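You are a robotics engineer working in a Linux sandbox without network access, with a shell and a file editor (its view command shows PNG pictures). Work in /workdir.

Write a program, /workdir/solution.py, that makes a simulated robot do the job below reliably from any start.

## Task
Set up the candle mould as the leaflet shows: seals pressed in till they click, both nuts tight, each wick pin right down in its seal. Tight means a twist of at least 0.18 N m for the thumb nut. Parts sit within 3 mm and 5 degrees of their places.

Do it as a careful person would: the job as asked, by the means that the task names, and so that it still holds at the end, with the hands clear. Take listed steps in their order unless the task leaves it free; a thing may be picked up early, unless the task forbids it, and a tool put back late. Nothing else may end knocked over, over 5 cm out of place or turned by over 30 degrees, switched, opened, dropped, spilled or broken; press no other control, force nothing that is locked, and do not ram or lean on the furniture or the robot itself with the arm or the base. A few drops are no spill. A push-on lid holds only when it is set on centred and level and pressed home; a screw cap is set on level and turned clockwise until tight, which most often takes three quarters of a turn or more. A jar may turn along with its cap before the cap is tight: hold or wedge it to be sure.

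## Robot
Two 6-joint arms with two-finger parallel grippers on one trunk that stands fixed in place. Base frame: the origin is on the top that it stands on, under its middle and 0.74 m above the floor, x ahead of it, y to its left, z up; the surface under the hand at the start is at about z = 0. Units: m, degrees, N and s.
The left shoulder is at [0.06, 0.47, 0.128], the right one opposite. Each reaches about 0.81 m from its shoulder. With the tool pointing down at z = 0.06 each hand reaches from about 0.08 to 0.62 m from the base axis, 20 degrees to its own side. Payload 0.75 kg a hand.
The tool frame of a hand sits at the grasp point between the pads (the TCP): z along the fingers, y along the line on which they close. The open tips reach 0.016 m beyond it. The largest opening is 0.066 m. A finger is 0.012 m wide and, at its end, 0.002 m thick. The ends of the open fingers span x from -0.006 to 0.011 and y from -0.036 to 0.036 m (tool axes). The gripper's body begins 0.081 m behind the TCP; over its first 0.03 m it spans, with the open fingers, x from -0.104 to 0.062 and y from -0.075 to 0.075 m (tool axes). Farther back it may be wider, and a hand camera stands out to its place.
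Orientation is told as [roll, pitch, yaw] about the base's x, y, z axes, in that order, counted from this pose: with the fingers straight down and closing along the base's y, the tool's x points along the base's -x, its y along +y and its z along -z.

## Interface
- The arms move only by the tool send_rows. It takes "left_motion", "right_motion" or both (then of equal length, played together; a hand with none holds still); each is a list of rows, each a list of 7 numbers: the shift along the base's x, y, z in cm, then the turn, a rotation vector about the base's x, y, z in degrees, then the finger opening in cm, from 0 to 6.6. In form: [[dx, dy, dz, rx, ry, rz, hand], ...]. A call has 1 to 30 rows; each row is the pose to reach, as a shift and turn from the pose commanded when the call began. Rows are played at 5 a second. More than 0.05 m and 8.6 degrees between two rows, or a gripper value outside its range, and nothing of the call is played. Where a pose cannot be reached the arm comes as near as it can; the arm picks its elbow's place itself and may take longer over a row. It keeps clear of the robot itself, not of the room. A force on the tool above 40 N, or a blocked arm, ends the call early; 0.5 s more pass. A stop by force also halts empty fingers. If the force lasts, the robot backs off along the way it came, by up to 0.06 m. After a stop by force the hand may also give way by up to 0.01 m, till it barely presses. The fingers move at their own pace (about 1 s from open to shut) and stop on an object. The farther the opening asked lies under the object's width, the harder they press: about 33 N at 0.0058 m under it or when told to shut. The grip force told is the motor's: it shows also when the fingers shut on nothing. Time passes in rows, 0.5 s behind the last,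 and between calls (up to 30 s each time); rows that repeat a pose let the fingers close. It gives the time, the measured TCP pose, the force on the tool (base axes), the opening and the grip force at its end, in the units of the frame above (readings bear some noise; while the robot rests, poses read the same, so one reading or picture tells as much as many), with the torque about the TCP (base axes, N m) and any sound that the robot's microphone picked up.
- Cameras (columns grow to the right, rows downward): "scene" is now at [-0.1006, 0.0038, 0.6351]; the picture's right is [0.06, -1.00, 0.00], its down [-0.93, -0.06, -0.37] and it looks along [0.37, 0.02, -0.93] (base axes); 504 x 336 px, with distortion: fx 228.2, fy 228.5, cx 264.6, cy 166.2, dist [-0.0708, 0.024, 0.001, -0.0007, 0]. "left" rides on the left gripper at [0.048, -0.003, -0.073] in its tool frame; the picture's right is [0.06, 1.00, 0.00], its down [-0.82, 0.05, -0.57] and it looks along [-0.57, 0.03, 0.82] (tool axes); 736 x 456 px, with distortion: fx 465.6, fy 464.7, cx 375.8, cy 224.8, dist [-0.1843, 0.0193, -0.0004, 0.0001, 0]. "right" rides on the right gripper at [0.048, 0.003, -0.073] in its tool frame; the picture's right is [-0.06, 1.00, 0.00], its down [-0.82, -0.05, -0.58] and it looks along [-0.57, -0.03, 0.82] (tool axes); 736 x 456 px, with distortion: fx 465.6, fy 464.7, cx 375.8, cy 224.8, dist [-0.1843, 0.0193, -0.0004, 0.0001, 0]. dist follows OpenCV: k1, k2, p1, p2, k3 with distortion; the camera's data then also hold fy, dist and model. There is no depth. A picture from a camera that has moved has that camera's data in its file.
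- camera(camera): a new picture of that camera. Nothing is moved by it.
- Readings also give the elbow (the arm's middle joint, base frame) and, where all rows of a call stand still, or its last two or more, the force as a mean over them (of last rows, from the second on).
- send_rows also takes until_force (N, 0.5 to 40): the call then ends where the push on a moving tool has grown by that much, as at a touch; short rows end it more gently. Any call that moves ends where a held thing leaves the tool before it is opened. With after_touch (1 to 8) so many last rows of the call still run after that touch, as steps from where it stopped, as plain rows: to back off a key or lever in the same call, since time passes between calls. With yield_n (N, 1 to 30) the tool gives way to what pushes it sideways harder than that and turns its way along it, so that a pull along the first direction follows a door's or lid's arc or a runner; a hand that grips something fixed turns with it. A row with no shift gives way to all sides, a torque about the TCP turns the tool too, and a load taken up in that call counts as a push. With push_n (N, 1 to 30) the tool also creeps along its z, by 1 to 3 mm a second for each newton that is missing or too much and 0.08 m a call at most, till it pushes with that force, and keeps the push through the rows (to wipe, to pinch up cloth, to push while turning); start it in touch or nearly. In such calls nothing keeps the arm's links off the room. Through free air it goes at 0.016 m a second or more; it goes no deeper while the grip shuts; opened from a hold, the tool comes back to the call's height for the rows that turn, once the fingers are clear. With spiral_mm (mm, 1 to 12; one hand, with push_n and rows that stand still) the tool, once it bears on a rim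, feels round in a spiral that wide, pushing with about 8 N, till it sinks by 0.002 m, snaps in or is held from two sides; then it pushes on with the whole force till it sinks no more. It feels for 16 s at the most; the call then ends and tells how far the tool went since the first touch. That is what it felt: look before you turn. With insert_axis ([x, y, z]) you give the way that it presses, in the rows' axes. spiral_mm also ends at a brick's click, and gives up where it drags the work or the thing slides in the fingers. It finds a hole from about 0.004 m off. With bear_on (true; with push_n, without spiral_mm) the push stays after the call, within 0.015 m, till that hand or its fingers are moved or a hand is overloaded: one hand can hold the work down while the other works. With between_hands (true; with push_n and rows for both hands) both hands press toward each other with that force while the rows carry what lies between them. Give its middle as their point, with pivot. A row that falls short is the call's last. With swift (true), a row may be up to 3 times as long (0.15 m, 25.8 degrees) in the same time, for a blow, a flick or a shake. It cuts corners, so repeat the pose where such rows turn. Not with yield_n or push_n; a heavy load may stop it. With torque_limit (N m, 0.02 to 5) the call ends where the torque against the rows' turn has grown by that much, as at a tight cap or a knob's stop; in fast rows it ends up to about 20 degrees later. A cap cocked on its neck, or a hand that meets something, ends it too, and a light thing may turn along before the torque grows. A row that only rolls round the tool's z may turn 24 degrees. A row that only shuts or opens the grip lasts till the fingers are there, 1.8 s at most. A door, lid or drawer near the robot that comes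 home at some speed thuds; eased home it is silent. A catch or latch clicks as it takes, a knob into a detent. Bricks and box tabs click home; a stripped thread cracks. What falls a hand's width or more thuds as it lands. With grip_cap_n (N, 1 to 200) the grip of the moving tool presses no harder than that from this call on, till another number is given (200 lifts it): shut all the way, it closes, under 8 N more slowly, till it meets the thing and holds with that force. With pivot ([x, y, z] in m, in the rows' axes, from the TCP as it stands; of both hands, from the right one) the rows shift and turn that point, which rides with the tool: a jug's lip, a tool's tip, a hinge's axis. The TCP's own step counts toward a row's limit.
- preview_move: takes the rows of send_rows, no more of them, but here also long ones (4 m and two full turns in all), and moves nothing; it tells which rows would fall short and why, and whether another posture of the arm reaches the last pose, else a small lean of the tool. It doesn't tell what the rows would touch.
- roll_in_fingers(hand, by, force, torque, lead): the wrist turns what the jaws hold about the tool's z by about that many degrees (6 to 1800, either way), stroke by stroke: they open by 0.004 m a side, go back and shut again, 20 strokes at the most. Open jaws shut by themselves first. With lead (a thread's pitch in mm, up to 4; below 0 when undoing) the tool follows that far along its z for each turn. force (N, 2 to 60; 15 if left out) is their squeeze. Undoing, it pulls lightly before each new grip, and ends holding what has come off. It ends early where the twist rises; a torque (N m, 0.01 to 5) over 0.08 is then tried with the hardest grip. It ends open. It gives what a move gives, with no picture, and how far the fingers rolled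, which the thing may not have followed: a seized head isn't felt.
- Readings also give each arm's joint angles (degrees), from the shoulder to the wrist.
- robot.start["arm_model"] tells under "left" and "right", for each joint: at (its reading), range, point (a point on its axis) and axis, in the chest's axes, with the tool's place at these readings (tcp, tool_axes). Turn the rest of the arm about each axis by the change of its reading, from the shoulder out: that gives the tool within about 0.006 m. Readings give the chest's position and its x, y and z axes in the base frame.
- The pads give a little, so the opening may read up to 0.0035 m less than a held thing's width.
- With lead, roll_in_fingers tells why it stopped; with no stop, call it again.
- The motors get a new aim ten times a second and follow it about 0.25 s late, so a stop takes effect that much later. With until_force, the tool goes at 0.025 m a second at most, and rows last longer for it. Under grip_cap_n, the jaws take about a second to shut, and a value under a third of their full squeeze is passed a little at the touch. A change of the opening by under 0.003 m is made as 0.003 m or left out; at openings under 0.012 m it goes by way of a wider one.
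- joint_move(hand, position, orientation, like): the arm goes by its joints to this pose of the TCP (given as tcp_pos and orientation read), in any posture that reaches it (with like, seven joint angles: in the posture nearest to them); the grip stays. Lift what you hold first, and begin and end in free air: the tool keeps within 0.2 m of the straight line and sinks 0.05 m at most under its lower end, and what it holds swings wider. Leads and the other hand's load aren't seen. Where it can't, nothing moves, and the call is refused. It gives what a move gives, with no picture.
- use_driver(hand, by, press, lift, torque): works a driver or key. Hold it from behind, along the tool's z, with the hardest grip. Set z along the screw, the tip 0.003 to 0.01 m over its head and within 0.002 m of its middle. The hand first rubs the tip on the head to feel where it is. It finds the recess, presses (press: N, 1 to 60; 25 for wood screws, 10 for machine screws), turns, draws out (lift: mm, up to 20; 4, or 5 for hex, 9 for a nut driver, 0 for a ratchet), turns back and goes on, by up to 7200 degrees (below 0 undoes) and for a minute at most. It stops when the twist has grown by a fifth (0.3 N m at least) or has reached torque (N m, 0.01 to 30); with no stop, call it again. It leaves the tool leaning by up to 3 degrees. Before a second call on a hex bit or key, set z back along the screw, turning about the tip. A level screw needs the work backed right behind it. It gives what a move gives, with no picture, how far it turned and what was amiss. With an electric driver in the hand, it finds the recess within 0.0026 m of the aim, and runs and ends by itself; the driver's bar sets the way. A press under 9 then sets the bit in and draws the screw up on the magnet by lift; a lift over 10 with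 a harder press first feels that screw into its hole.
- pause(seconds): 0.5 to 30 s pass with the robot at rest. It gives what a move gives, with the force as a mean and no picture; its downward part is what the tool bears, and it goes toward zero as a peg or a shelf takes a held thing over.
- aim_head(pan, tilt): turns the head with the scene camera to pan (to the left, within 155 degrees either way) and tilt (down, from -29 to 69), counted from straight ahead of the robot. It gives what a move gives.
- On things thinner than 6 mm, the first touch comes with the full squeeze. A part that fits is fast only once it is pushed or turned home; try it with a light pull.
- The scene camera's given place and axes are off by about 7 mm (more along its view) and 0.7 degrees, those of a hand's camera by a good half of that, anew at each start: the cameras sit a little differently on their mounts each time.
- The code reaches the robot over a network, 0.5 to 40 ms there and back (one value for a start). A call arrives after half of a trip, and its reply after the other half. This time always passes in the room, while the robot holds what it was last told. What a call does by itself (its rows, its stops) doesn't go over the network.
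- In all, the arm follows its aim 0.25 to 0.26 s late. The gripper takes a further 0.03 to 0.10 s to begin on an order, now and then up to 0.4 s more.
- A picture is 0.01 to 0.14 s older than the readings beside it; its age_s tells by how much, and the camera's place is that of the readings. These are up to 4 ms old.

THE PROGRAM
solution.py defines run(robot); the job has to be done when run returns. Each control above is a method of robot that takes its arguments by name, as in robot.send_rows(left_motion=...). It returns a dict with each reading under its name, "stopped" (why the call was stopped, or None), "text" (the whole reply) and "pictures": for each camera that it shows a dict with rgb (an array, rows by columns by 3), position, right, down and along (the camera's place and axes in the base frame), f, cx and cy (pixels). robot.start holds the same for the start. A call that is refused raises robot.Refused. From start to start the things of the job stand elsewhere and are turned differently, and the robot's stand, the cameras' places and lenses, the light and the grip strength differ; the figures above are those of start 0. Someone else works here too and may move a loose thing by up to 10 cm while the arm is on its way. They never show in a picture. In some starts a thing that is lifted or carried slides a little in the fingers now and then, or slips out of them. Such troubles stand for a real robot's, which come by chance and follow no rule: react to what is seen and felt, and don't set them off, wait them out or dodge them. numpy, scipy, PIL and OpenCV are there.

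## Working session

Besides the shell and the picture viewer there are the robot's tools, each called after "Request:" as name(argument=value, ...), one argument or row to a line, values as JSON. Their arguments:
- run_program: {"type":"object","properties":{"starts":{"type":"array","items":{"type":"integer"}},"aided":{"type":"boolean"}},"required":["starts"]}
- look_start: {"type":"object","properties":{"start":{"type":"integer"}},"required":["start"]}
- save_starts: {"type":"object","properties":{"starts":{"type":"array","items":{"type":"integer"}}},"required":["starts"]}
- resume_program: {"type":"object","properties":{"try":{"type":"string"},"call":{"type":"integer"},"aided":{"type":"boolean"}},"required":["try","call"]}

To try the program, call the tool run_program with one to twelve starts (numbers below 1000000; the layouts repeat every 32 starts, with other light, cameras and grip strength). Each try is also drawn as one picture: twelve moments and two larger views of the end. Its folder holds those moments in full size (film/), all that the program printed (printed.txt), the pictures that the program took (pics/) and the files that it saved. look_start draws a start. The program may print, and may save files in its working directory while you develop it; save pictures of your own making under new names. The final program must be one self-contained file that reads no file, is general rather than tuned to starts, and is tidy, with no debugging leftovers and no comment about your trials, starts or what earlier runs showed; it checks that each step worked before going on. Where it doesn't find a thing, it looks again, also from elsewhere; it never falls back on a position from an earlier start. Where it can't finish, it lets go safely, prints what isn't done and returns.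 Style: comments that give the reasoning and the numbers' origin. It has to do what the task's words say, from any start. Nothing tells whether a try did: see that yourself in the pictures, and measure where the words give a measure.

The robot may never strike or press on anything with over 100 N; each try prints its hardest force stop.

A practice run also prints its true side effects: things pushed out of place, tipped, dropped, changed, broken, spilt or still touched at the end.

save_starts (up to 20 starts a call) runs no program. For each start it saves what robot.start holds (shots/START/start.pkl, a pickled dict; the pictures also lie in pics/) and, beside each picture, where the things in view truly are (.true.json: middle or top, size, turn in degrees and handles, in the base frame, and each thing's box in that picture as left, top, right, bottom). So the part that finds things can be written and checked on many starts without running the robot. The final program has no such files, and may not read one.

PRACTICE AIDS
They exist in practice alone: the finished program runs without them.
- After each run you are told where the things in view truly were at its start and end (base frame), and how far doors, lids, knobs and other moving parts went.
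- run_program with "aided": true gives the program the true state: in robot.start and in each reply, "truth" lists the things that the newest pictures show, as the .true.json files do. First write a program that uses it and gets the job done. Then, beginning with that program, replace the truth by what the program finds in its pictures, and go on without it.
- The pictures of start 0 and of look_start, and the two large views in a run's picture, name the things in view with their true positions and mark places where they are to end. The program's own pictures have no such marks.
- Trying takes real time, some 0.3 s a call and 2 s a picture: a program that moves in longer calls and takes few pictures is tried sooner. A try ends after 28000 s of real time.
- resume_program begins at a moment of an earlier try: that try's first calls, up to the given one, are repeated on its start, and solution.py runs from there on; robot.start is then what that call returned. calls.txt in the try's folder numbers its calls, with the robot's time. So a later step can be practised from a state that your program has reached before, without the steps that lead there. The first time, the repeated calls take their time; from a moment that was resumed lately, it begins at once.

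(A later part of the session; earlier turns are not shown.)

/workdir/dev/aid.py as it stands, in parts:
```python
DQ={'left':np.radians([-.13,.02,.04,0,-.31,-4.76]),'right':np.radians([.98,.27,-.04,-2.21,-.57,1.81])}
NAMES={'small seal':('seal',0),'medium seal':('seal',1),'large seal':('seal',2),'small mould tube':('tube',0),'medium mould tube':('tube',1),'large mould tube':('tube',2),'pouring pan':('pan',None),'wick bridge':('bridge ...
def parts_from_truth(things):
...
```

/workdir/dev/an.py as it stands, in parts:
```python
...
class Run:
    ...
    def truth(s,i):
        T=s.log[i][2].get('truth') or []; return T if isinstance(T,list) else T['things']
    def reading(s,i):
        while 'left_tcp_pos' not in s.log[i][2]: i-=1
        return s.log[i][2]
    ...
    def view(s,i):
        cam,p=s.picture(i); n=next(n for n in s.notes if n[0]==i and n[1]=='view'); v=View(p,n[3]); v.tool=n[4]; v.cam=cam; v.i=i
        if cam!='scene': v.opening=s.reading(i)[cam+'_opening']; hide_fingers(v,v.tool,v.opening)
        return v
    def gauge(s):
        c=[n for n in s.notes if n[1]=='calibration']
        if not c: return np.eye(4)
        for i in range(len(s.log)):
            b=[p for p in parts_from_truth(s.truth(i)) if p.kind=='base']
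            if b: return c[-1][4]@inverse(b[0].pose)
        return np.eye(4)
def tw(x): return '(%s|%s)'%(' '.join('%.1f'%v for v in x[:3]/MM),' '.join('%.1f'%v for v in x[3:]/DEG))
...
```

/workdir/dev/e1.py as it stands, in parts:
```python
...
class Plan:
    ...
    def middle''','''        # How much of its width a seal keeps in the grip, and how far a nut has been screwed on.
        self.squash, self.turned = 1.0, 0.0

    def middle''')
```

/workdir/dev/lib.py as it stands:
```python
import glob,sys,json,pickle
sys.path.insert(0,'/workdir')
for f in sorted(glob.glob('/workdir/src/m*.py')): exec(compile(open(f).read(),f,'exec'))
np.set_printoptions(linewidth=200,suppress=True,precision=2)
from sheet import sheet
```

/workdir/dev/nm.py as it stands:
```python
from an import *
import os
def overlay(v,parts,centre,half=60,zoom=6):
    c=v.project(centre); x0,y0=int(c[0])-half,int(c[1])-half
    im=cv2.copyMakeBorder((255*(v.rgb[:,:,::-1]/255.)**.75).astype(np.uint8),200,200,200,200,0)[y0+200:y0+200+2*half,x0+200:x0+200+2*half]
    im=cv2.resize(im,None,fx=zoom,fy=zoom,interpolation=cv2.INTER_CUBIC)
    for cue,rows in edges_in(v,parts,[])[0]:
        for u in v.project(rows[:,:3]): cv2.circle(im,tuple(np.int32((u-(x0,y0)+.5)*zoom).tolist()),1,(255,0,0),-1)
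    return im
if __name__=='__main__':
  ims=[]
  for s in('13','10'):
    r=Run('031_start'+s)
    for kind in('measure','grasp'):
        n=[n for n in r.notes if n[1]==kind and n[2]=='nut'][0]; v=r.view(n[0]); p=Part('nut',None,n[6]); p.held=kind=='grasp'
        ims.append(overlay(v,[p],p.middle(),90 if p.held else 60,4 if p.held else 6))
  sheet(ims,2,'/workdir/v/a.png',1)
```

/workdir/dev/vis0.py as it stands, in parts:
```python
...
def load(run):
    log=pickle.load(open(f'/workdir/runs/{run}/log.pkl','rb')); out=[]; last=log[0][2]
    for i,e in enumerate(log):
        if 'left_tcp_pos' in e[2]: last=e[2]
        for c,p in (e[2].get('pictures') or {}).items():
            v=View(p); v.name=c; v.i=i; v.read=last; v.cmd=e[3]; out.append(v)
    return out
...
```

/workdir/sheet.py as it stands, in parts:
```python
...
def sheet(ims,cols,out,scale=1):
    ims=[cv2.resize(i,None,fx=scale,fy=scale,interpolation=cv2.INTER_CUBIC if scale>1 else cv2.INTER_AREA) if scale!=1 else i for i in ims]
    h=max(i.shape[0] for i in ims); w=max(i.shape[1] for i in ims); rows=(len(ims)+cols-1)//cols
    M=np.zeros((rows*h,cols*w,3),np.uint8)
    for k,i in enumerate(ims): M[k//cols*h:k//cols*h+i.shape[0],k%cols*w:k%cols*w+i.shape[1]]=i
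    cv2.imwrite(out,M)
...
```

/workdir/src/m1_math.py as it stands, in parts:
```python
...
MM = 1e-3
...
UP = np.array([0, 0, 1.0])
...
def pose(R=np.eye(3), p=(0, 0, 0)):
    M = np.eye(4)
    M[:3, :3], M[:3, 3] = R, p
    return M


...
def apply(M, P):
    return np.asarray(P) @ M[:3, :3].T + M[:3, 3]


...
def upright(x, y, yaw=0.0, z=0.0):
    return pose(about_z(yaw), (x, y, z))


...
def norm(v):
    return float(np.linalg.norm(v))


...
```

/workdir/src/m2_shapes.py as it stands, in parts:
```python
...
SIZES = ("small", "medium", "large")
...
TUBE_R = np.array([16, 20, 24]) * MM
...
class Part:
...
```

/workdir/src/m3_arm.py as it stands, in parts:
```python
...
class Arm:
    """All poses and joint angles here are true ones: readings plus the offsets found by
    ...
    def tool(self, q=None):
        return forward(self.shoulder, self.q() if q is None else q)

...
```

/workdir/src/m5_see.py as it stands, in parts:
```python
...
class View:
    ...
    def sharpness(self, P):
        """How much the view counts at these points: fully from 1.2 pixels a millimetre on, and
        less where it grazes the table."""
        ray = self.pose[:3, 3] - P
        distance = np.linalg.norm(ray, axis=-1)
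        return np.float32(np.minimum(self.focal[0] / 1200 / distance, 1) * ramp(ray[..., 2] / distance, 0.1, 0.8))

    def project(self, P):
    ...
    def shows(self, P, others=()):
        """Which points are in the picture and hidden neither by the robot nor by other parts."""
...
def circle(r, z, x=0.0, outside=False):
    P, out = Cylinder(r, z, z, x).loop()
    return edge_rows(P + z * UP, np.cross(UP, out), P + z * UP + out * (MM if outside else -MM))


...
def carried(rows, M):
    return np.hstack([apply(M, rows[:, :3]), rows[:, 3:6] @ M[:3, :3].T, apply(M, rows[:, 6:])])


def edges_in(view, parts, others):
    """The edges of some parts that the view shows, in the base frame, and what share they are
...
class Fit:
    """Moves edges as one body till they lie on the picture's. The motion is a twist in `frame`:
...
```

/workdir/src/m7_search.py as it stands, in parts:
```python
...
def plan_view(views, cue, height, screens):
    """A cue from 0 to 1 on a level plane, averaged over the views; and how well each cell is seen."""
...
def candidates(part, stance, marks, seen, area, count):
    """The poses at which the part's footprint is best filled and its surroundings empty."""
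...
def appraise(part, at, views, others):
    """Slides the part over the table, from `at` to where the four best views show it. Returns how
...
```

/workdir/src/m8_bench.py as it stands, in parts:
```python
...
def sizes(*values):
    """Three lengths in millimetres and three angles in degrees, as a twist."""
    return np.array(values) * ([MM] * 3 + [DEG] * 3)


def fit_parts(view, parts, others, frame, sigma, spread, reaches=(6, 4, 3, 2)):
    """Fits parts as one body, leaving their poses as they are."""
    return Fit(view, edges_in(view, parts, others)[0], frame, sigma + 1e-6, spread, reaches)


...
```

View /workdir/v/a.png

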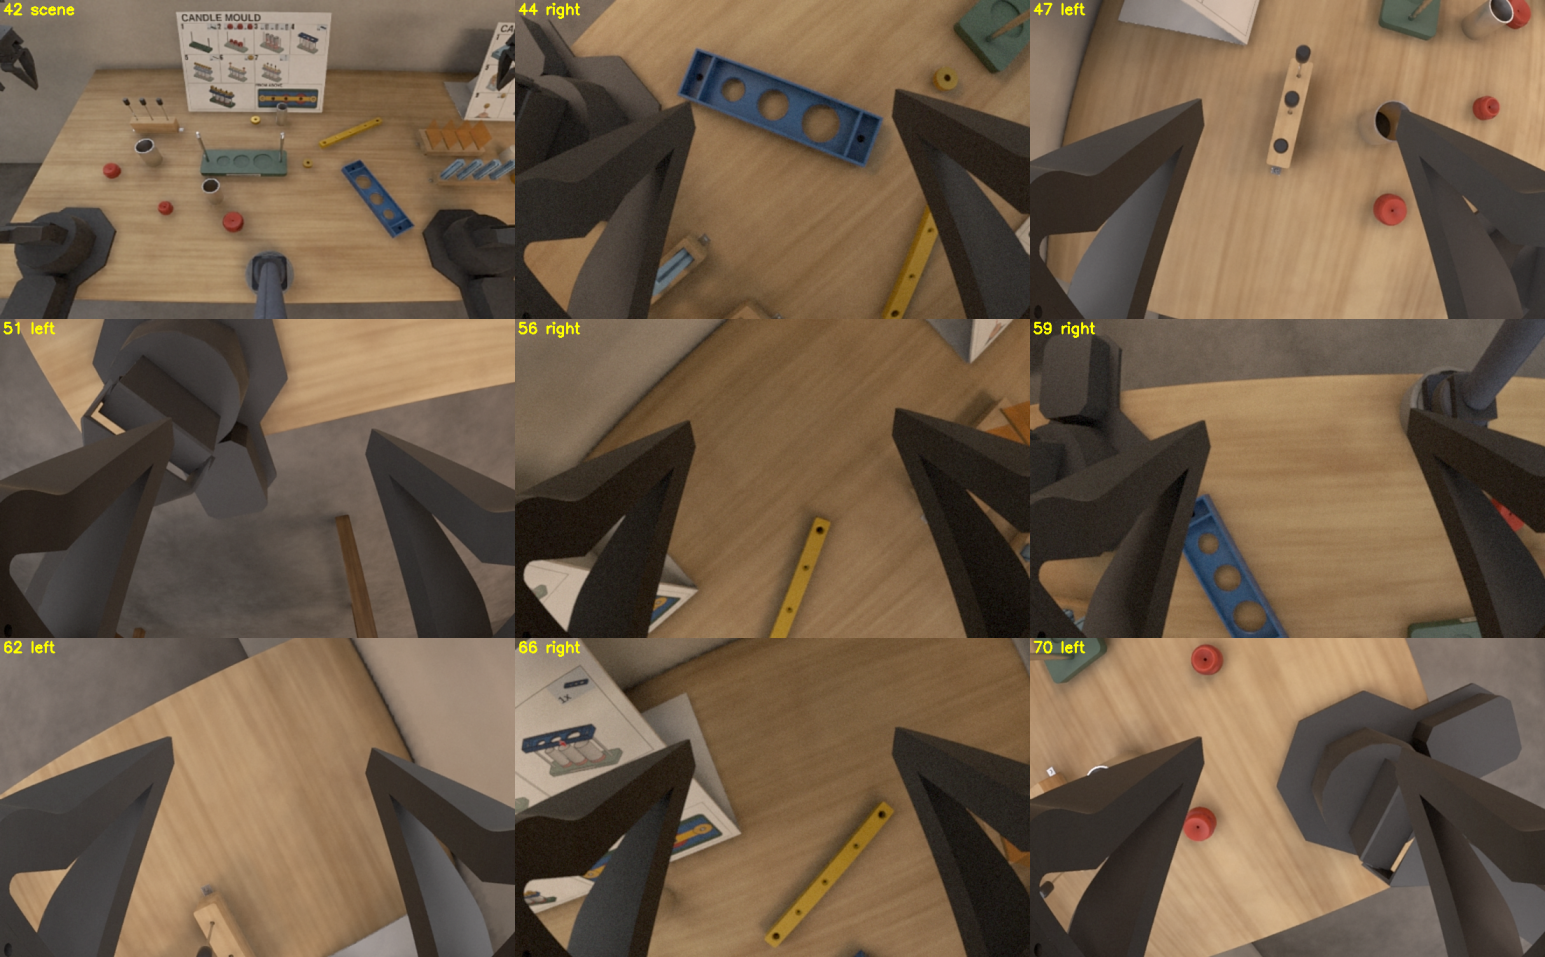

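```bash
cd /workdir/dev && python3 - <<'E'
from an import *
r=Run('035_start26'); G=r.gauge()
I=[n[0] for n in r.notes if n[1]=='view']
f=[n for n in r.notes if n[1]=='find'][2]
known=[]
for a,b in f[4]:
    w=a.split(); p=Part(w[-1],SIZES.index(w[0]) if len(w)>1 else None,b); known.append(p)
cal=[n for n in r.notes if n[1]=='calibration'][-1]
V=[]
for i in I[:15]:
    v=r.view(i)
    if i<=40 and v.cam!='scene':
        k=['left','right'].index(v.cam); o,s,m=cal[3][k]; R=r.reading(i); a=Arm(type('L',(),{'latest':R})(),v.cam); a.offset,a.shoulder,a.mount=o,s,m
        v.pose=a.tool()@m
    if i>10 : V.append(v)
t=Part('tube',0,G@upright(.468,-.033))
ims=[]
from nm import overlay
for v in V:
    e,share=edges_in(v,[t],known)
    if share>.1:
        print(v.i,v.cam,'share %.2f sharp %.2f'%(share,v.sharpness(t.middle())),'%.2f'%Fit(v,e,t.pose,sizes(5,5,0,0,0,0)+1e-5,sizes(5,5,0,0,0,0)).support); ims.append(cv2.resize(overlay(v,[t],apply(t.pose,.06*UP),60,4),(400,400)))
print(appraise(t,t.pose,V,known)[:2])
marks,seen=plan_view(V,'dark',.075,[p for p in known if p.kind=='leaflet'])
ims.append(cv2.resize(cv2.cvtColor(np.uint8(marks[::-1,::-1][:,100:436]*255),cv2.COLOR_GRAY2BGR),(400,400)))
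ims.append(cv2.resize(cv2.cvtColor(np.uint8(np.clip(seen[::-1,::-1][:,100:436]*100,0,255)),cv2.COLOR_GRAY2BGR),(400,400)))
sheet(ims,4,'/workdir/v/a.png',1)
area=np.ones(marks.shape,bool)
for c in candidates(t,np.eye(4),marks,seen,area,30): print(c[:2,3].round(3),end=' ')
E
```

```text
22 left share 1.00 sharp 0.98 0.85
25 left share 1.00 sharp 0.93 0.74
28 right share 0.64 sharp 1.00 0.97
31 right share 0.86 sharp 0.74 0.62
42 scene share 1.00 sharp 0.25 0.51
(np.float64(0.7862256482062956), np.float64(2.874078841191394))
[0.2  0.13] [ 0.52 -0.12] [0.01 0.03] [ 0.09 -0.49] [0.06 0.56] [ 0.01 -0.02] [0.53 0.02] [0.21 0.27] [0.07 0.45] [-0.07 -0.38] [-0.02  0.41] [-0.03 -0.02] [0.52 0.12] [-0.07  0.39] [0.33 0.32] [ 0.39 -0.58] [ 0.11 -0.4 ] [0.69 0.27] [-0.03  0.03] [0.06 0.03] [ 0.52 -0.1 ] [ 0.   -0.41] [ 0.47 -0.64] [ 0.28 -0.26] [ 0.14 -0.32] [ 0.11 -0.44] [ 0.54 -0.6 ] [0.2  0.59] [ 0.29 -0.18] [ 0.46 -0.04] 
```

View /workdir/v/a.png

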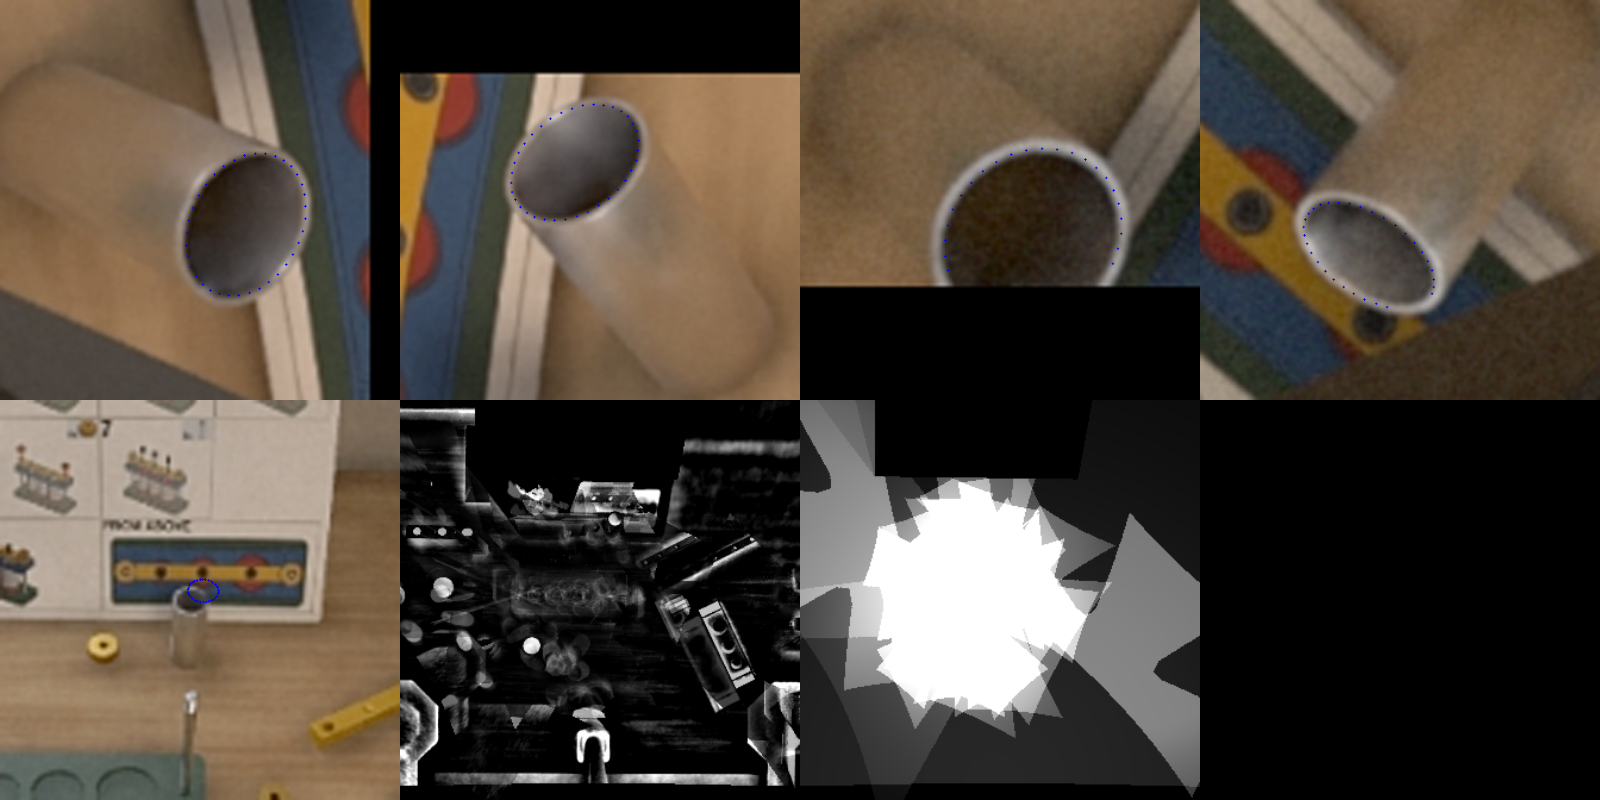

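```bash
cd /workdir/dev && cat > mv.py <<'E'
from an import *
from nm import overlay
r=Run(sys.argv[1]); G=r.gauge(); ims=[]
for i in map(int,sys.argv[2:]):
    v=r.view(i); P=[p for p in parts_from_truth(r.truth(i)) if p.kind=='base' or (p.pose[2,3]>.01)]
    for p in P: p.pose=G@p.pose; p.placed=p.kind!='base'
    f=fit_parts(v,P,P,[p for p in P if p.kind=='base'][0].pose,sizes(5,5,1,.1,.1,3),sizes(2,2,0,0,0,1)); print(i,tw(f.x),'%.2f'%f.support,np.round(f.supports,2))
    im=cv2.resize((255*(v.rgb[:,:,::-1]/255.)**.75).astype(np.uint8),None,fx=2,fy=2,interpolation=cv2.INTER_CUBIC)
    for cue,rows in edges_in(v,P,P)[0]:
        for u in v.project(apply(f.motion,rows[:,:3])): cv2.circle(im,tuple(np.int32((u+.5)*2).tolist()),1,(255,0,0),-1)
    ims.append(im[:700,250:1250])
sheet(ims,2,'/workdir/v/a.png',.9)
E
python3 mv.py 035_start18 267 291 180 318; python3 - <<'E'
from an import *
import os
for d in sorted(glob.glob('/workdir/runs/03[15]_*')):
    log,notes=pickle.load(open(d+'/log.pkl','rb'))
    print(os.path.basename(d),' '.join('%s%.1f'%(n[2].split()[-1][0],n[5][2]/MM) for n in notes if n[1]=='seated')[:120],'|',' '.join('%.0f'%(100*n[3]) for n in notes if n[1]=='mould')[:70])
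E
```

```text
267 (0.0 0.5 -0.8|0.0 -0.1 0.1) 0.71 [0.79 0.85 0.91 0.48 0.68]
291 (0.2 -0.0 -0.5|0.0 -0.1 0.0) 0.69 [0.76 0.83 0.84 0.46 0.81]
180 (0.3 0.2 -0.4|0.1 -0.1 0.0) 0.73 [0.75 0.88 0.86 0.9  0.92 0.61 0.52 0.61]
318 (0.1 0.3 -0.7|-0.0 -0.1 0.2) 0.72 [0.81 0.86 0.91 0.46 0.78]
031_start10 s0.0 s-0.2 s-0.3 t-1.1 t-1.1 t-0.5 p-0.2 b0.2 p-0.1 p-0.6 p-0.3 | 77 80 82 77 76 71 58 73 68 66 64 65
031_start11 s-0.4 s-0.1 s-0.3 t-1.5 t-1.0 t-0.9 p-0.1 b0.1 p0.1 p-0.7 p-0.6 | 74 77 77 80 77 76 55 75 69 68 66
031_start13 s-0.1 s-0.4 s-0.6 t-1.2 t-0.8 t-1.0 p0.4 b-0.1 | 78 83 86 88 87 78 77 76 56 76 69
031_start15 s-0.0 s-0.2 s-0.3 t-1.4 t-1.7 t-1.4 p-0.1 b0.5 p-0.3 p-0.3 p-0.2 | 74 78 77 79 72 69 55 70 62 62 63
031_start16 s-0.2 s-0.5 s-0.2 t-0.9 t-0.9 t-0.7 p0.3 b0.4 p-0.7 p-0.5 p-1.0 | 78 79 86 87 87 86 70 75 65 63 74
031_start2 s-0.1 s-0.0 s0.0 t-1.1 t-0.5 t-1.2 p0.0 b0.2 p-0.3 | 76 77 77 76 75 73 54 77 76 73
031_start6 s-0.2 s-0.2 s-0.0 t-1.1 t-1.5 t-1.3 p0.1 b0.5 p-0.6 p-0.6 p-0.6 | 73 76 75 77 72 69 55 69 64 64 63
031_start9 s-0.1 s0.1 s-0.2 t-1.1 t-1.2 t-0.8 p-0.2 b0.0 p0.0 p-0.1 p-0.9 | 82 83 83 77 77 73 52 76 68 70 67 58
035_start17 s-0.2 s-0.1 s-0.1 t-1.4 t-1.5 t-1.0 p0.2 b0.1 p-1.1 p-0.3 p-0.5 | 82 79 80 78 74 68 57 69 65 66 59
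035_start18 s-0.3 s0.1 s0.2 t-2.7 t-2.3 t-2.4 t-3.1 t-3.4 t-2.6 t-2.8 t-3.7 t-3.2 t-2.5 t-3.6 t-2.7 t-3.4 | 72 74 74 74 75 67 50 52 55 71 70 50 70 52 82 48 82 82 48 53 54 55
035_start19 s-0.1 s-0.4 s-0.4 t-0.8 t-0.4 t0.1 p0.3 b-0.2 p-0.7 p-1.1 p-0.9 | 80 84 86 82 77 72 50 75 67 66 63
035_start21 s-0.2 s-0.0 s0.0 t-1.5 t-2.0 t-1.0 p0.2 b0.5 p6.7 p-0.6 p0.0 p-0.2 | 78 81 79 74 71 68 59 73 72 72 69 68 67 68
035_start22 s-0.2 s-0.3 s-0.3 t-2.4 t-0.1 t-1.0 p0.2 b0.0 p-0.9 p-0.8 p-0.6 | 80 84 85 75 77 65 58 76 71 69 67
035_start23 s-0.1 s-0.3 s-0.2 t-2.0 t-1.9 t-0.9 p-0.3 b0.1 p-0.9 p-0.7 p-0.6 | 78 80 83 76 73 69 54 74 69 67 65
035_start24 s-0.1 s-0.2 s-0.4 t-0.4 t-0.1 t-1.1 p-0.1 b0.0 p-0.8 p-0.6 p-0.8 | 80 83 85 80 76 74 68 75 69 72 66
035_start26  | 
```

View /workdir/v/a.png

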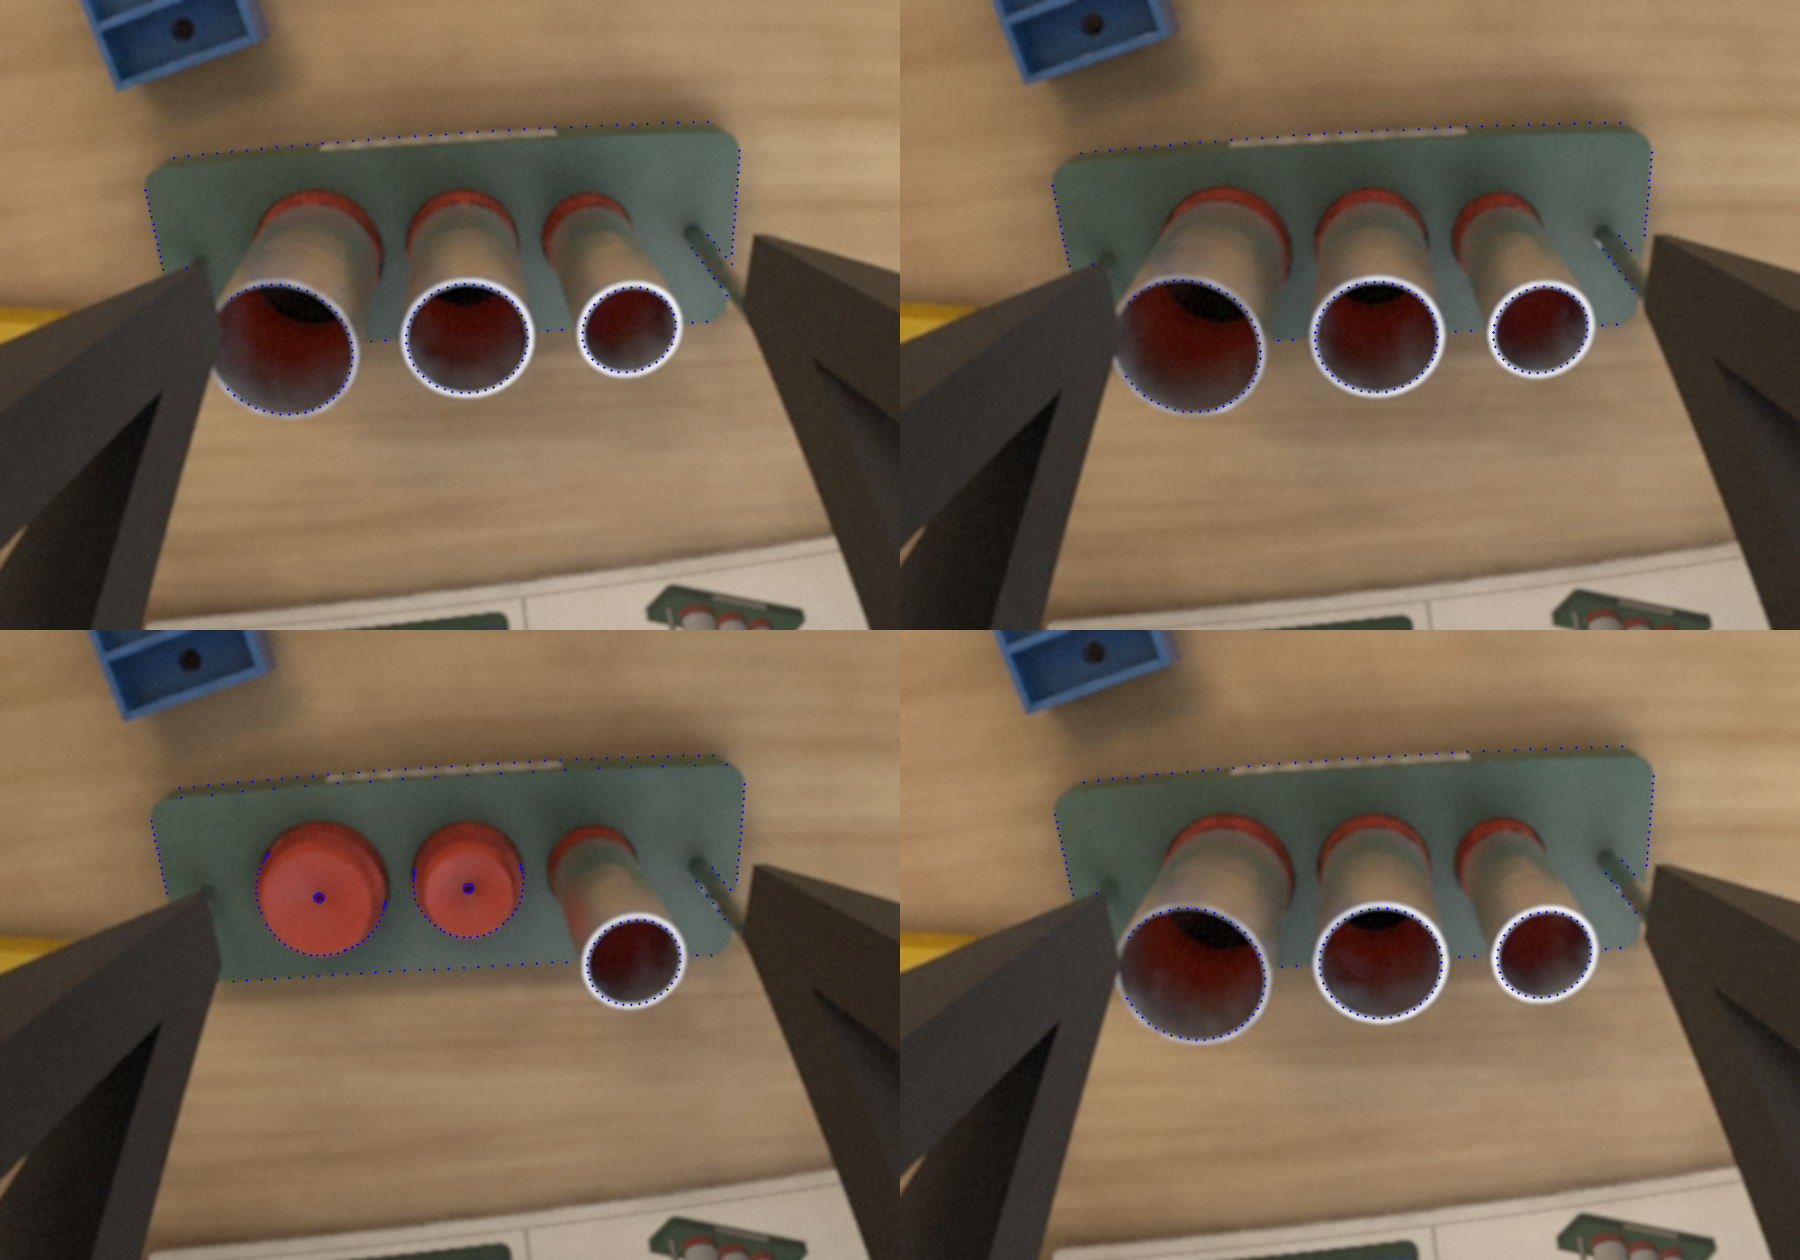

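```bash
cd /workdir/dev && cat > tr.py <<'E'
from an import *
import os
for d in sorted(glob.glob('/workdir/runs/03[15]_*')):
    r=Run(os.path.basename(d)); G=r.gauge(); out=[]
    for n in r.notes:
        if n[1] in('measure','seated') and 'tube' in n[2] and len(out)<6:
            v=r.view(n[0]); size=SIZES.index(n[2].split()[0]); T=[t for t in r.truth(n[0]) if t['name']==SIZES[size]+' mould tube']
            if not T: continue
            c=apply(G,T[0]['centre']); c[2]=.075 if c[2]<.05 else .106; F=pose(p=c); R=TUBE_R[size]; res=[]
            for rr,cue in((R-1.7*MM,'dark'),(R,'any')):
                rows=carried(circle(rr,0),F); rows=rows[v.shows(rows[:,:3])]
                if len(rows)<30: res.append(np.nan); continue
                f=Fit(v,[(cue,rows)],F,sizes(3,3,0,0,0,0)+1e-6,sizes(2,2,0,0,0,0)*(cue=='dark'),(3,2,2)); F=f.motion@F
                res.append((rr-R)/MM+np.average(f.left,weights=f.w)*norm(c-v.pose[:3,3])/v.focal[0]/MM)
            out.append('%3.0f:%.2f/%.2f'%(norm(c-v.pose[:3,3])/MM,*res))
    print(os.path.basename(d),' '.join(out))
E
python3 tr.py; cat > ms.py <<'E'
from an import *
import os
C=collections.defaultdict(list)
for d in sorted(glob.glob('/workdir/runs/%s_*'%sys.argv[1])):
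    log,notes=pickle.load(open(d+'/log.pkl','rb')); k=collections.Counter(n[2].split()[-1] for n in notes if n[1]=='local'); rel=collections.Counter(n[2].split()[-1] for n in notes if n[1]=='plan' and not n[4])
    print(os.path.basename(d),' '.join('%s %d/%d'%(a,k[a],rel[a]) for a in('seal','tube','pan','bridge','nut','pin')),[n[2][:40] for n in notes if n[1]=='trouble'][:4])
E
python3 ms.py '03[15]'; python3 - <<'E'
from an import *
import subprocess
for s in (19,23):
    r=Run('035_start%d'%s); print([n[0] for n in r.notes if n[1]=='seated' and n[2]=='pan'])
E
```

```text
031_start10 120:-1.68/-0.09 239:-1.87/-0.07 127:-1.77/-0.13 253:-1.87/-0.03 129:-1.80/-0.14 277:-1.84/-0.08
031_start11 128:-1.69/-0.14 243:-1.88/-0.04 134:-1.81/-0.13 253:-1.87/0.01 132:-1.75/-0.06 278:-1.87/0.04
031_start13 113:-1.66/-0.11 120:-1.64/-0.11 241:-1.86/-0.10 124:-1.71/-0.11 251:-1.87/-0.06 123:-1.63/-0.02
031_start15 114:-1.72/-0.06 270:-1.99/0.11 142:-1.70/-0.04 257:-1.98/0.07 126:-1.81/-0.13 251:-1.94/-0.00
031_start16 142:-1.72/-0.14 236:-1.83/-0.13 113:-1.76/-0.07 253:-1.91/-0.05 136:-1.79/-0.16 278:-1.93/0.02
031_start2 117:-1.63/-0.11 241:-1.87/-0.11 124:-1.71/-0.11 254:-1.86/-0.02 124:-1.64/-0.11 277:-1.86/-0.05
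031_start6 123:-1.69/-0.06 281:-2.00/0.17 130:-1.79/-0.11 257:-1.97/0.12 129:-1.74/-0.16 143:-1.72/-0.07
031_start9 121:-1.62/-0.14 239:-1.87/-0.08 135:-1.75/-0.12 257:-1.97/0.02 126:-1.75/-0.08 278:-1.88/-0.07
035_start17 136:-1.79/-0.14 280:-2.00/0.15 136:-1.77/-0.09 258:-1.98/0.09 135:-1.76/-0.08 279:-1.87/-0.05
035_start18 129:-1.80/-0.12 257:-2.00/0.06 124:-1.73/-0.06 255:-2.02/0.07 121:-1.72/-0.13 253:-1.99/0.08
035_start19 127:-1.70/-0.11 269:-1.84/-0.04 132:-1.76/-0.10 139:-1.74/-0.12 256:-1.81/-0.05 130:-1.76/-0.12
035_start21 119:-1.75/-0.05 250:-1.98/0.08 128:-1.75/-0.10 253:-1.96/0.04 127:-1.80/-0.13 268:-1.92/0.06
035_start22 122:-1.72/-0.07 239:-1.95/0.07 131:-1.69/-0.13 250:-1.80/-0.12 133:-1.76/-0.04 280:-1.89/-0.11
035_start23 111:-1.77/-0.07 239:-1.95/0.04 123:-1.80/-0.13 251:-1.94/0.10 134:-1.80/-0.13 279:-1.84/-0.01
035_start24 126:-1.69/-0.17 241:-1.76/-0.15 134:-1.72/-0.11 253:-1.82/-0.08 130:-1.72/-0.09 279:-1.82/-0.07
035_start26 
031_start10 seal 3/0 tube 4/0 pan 1/2 bridge 1/0 nut 5/3 pin 3/0 ['the pan was not where it had been seen', "the nut is not on the axis of the hand's", "the nut is not on the axis of the hand's"]
031_start11 seal 3/0 tube 4/0 pan 1/0 bridge 1/0 nut 2/1 pin 3/0 ['the small seal was not where it had been']
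031_start13 seal 4/0 tube 8/1 pan 1/0 bridge 1/0 nut 4/4 pin 0/0 ['the small seal was not where it had been', "the nut is not on the axis of the hand's", "the nut is not on the axis of the hand's", "the nut is not on the axis of the hand's"]
031_start15 seal 3/0 tube 3/0 pan 1/0 bridge 1/0 nut 2/2 pin 3/0 ["the nut is not on the axis of the hand's"]
031_start16 seal 3/0 tube 3/0 pan 1/1 bridge 1/0 nut 2/1 pin 3/0 []
031_start2 seal 3/0 tube 4/0 pan 2/0 bridge 4/0 nut 2/1 pin 1/0 ['the left arm was stopped']
031_start6 seal 4/0 tube 3/0 pan 1/0 bridge 2/0 nut 2/1 pin 3/0 ['the large tube was not where it had been']
031_start9 seal 3/0 tube 3/0 pan 1/1 bridge 3/0 nut 2/1 pin 3/0 []
035_start17 seal 3/0 tube 3/0 pan 2/0 bridge 2/1 nut 2/1 pin 4/0 []
035_start18 seal 4/0 tube 27/3 pan 0/0 bridge 0/0 nut 0/0 pin 0/0 ['the small tube does not sit right', 'the large tube does not sit right', 'the large tube does not sit right', 'the large tube does not sit right']
035_start19 seal 3/0 tube 3/0 pan 1/0 bridge 1/0 nut 2/1 pin 3/0 ['the medium tube was not where it had bee', 'the left arm was stopped']
035_start21 seal 3/0 tube 3/0 pan 2/0 bridge 1/0 nut 6/2 pin 3/0 []
035_start22 seal 3/0 tube 3/0 pan 2/0 bridge 1/0 nut 2/1 pin 3/0 []
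035_start23 seal 3/0 tube 3/0 pan 1/0 bridge 1/0 nut 2/2 pin 4/0 ['the nut was not where it had been seen']
035_start24 seal 4/0 tube 3/0 pan 1/0 bridge 1/0 nut 2/1 pin 3/0 []
035_start26 seal 0/0 tube 0/0 pan 0/0 bridge 0/0 nut 0/0 pin 0/0 []
[244]
[235]
```

```bash
cd /workdir/dev && python3 an.py 035_start21 290 460 settle,grip,stroke | cut -c1-150 | grep -v "^.* seated" | head -70; sed -i 's/or (p.pose\[2,3\]>.01)\]/or (p.pose[2,3]>.01)]; A=P; P=[p for p in P if p.kind!=os.environ.get("BUT")]/; s/fit_parts(v,P,P,/fit_parts(v,P,A,/; s/edges_in(v,P,P)/edges_in(v,P,A)/; s/^from nm import overlay/import os/' mv.py; BUT=pan python3 mv.py 035_start19 244 269
```

```text
290 536s pull [-1.64  0.48  3.55] [-10.2, -16.8, -23.5]
295 546s mould (0.5 -1.8 0.2|0.1 0.2 -0.8) sup 0.72 n 331
== 297 550s plan nut cost 0.9 True right 0 [ 0.31 -0.03  0.15]
299 554s grasp sup 0.86 n 53 (-0.1 -0.0 3.6|-0.3 -0.8 0.0) err [-0.6 -0.8 -0.1] tilt 1.6/2
299 554s grasp sup 0.86 n 55 (-0.2 -0.1 3.8|-0.4 -1.0 0.0) err [-0.5 -0.8 -0.2] tilt 1.9/2
299 554s local sup 0.53 n 120 (-0.4 1.0 -0.7|0.0 -0.0 -0.3)
303 562s stage 0 (-0.0 -0.9 4.9|0.3 -0.1 -0.6) [1.7, 1.7, 12.2] 
== 305 563s plan nut cost 0.7 True right 0 [ 0.31 -0.03  0.15]
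307 566s grasp sup 0.82 n 56 (-0.1 0.0 0.1|0.0 0.2 -0.0) err [-0.2  0.  -0.5] tilt 0.5/1
307 566s grasp sup 0.77 n 58 (-0.1 0.0 0.1|0.2 0.4 -0.0) err [-0.2 -0.  -0.4] tilt 0.7/1
307 566s local sup 0.79 n 178 (-0.2 -0.8 0.4|0.0 0.0 -0.1)
310 572s stage 0 (-0.1 0.1 2.9|0.7 -0.3 0.4) [1.3, 3.5, 9.2] 
312 575s pull [ 0.35 -0.54 10.32] [1.6, 3.8, -4.8]
317 585s mould (-0.0 0.2 0.0|0.1 0.2 -0.0) sup 0.72 n 329
== 319 593s plan nut cost 6.3 False right 0 [ 0.41 -0.14  0.  ]
321 596s grasp sup 0.88 n 58 (-0.0 -0.0 0.1|0.2 -0.9 0.0) err [-0.4 -0.8 -0.1] tilt 0.9/1
321 596s grasp sup 0.89 n 55 (-0.1 0.0 0.1|0.1 -1.1 0.0) err [-0.4 -0.7 -0.1] tilt 1.1/1
326 606s stage 0 (-1.6 -0.6 -0.6|-0.2 0.1 0.1) [-0.1, 0.3, 11.3] 
== 331 610s plan nut cost 1.3 True right 0 [ 0.31 -0.03  0.15]
333 611s measure nut flip 0 sup 0.84 n 74 moved (-1.4 -0.3 -1.0|0.0 -0.0 -0.0) err [ 0.8 -0.  -1. ] tilt 0.0/0
339 622s grasp sup 0.86 n 52 (0.4 0.2 -0.4|0.1 -0.1 -0.0) err [-0.  -0.1  0.1] tilt 0.8/1
339 622s grasp sup 0.86 n 52 (0.4 0.2 -0.4|0.1 -0.1 -0.0) err [-0.  -0.1  0.1] tilt 0.8/1
339 622s local sup 0.63 n 105 (-0.3 -1.1 -0.3|0.0 -0.0 -0.2)
344 631s stage 0 (0.2 0.2 0.2|0.2 -0.0 -0.0) [-2.7, -6.0, 3.6] 
346 635s pull [-1.22 -0.11  0.66] [-9.6, -14.1, -24.2]
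== 408 738s plan nut cost 8.3 False right 0 [0.2  0.01 0.  ]
410 746s measure nut flip 0 sup 0.84 n 74 moved (1.1 -0.9 -0.8|0.0 -0.0 0.0) err [-0.  -0.3 -0.8] tilt 0.0/0
417 763s grasp sup 0.84 n 52 (0.3 -0.7 -0.4|0.0 0.2 0.0) err [-0.  -0.7 -0.2] tilt 0.5/0
417 763s grasp sup 0.84 n 53 (0.3 -0.7 -0.3|0.1 0.2 0.0) err [-0.1 -0.7 -0.3] tilt 0.5/0
422 773s stage 0 (-0.2 -0.4 -0.4|0.0 0.0 -0.1) [-1.2, -0.8, 9.8] 
== 429 784s plan nut cost 1.9 True left 0 [0.31 0.17 0.15]
432 792s measure nut flip 0 sup 0.88 n 73 moved (-0.2 -0.3 -0.4|-0.0 0.0 0.0) err [ 0.1 -0.2 -0.4] tilt 0.0/0
440 806s grasp sup 0.82 n 52 (-0.0 -0.3 -0.2|-0.1 0.6 0.0) err [-0.1 -0.1 -0.1] tilt 0.6/1
440 806s grasp sup 0.82 n 52 (-0.0 -0.3 -0.3|-0.1 0.6 0.0) err [-0.1 -0.1 -0.1] tilt 0.7/1
440 806s local sup 0.72 n 96 (0.2 -0.6 0.0|-0.0 0.0 -0.4)
444 814s stage 0 (-0.1 0.5 -0.1|0.0 0.0 -0.1) [-1.2, 3.1, 4.5] 
446 818s pull [ 0.  -0.   0.1] [7.1, -7.3, -12.1]
244 (-0.3 -0.1 0.1|0.0 -0.0 0.0) 0.50 [1.   0.54 0.35 0.51]Traceback (most recent call last):
  File "/workdir/dev/mv.py", line 5, in <module>
    v=r.view(i); P=[p for p in parts_from_truth(r.truth(i)) if p.kind=='base' or (p.pose[2,3]>.01)]; A=P; P=[p for p in P if p.kind!=os.environ.get("BUT")]
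  File "/workdir/dev/an.py", line 17, in view
    cam,p=s.picture(i); n=next(n for n in s.notes if n[0]==i and n[1]=='view'); v=View(p,n[3]); v.tool=n[4]; v.cam=cam; v.i=i
          ~~~~~~~~~^^^
  File "/workdir/dev/an.py", line 15, in picture
    cam,p=next(iter(s.log[i][2]['pictures'].items())); return cam,{**p,'rgb':cv2.imread(s.files[i,cam])[:,:,::-1].copy()}
          ~~~~^^^^^^^^^^^^^^^^^^^^^^^^^^^^^^^^^^^^^^^
StopIteration
```

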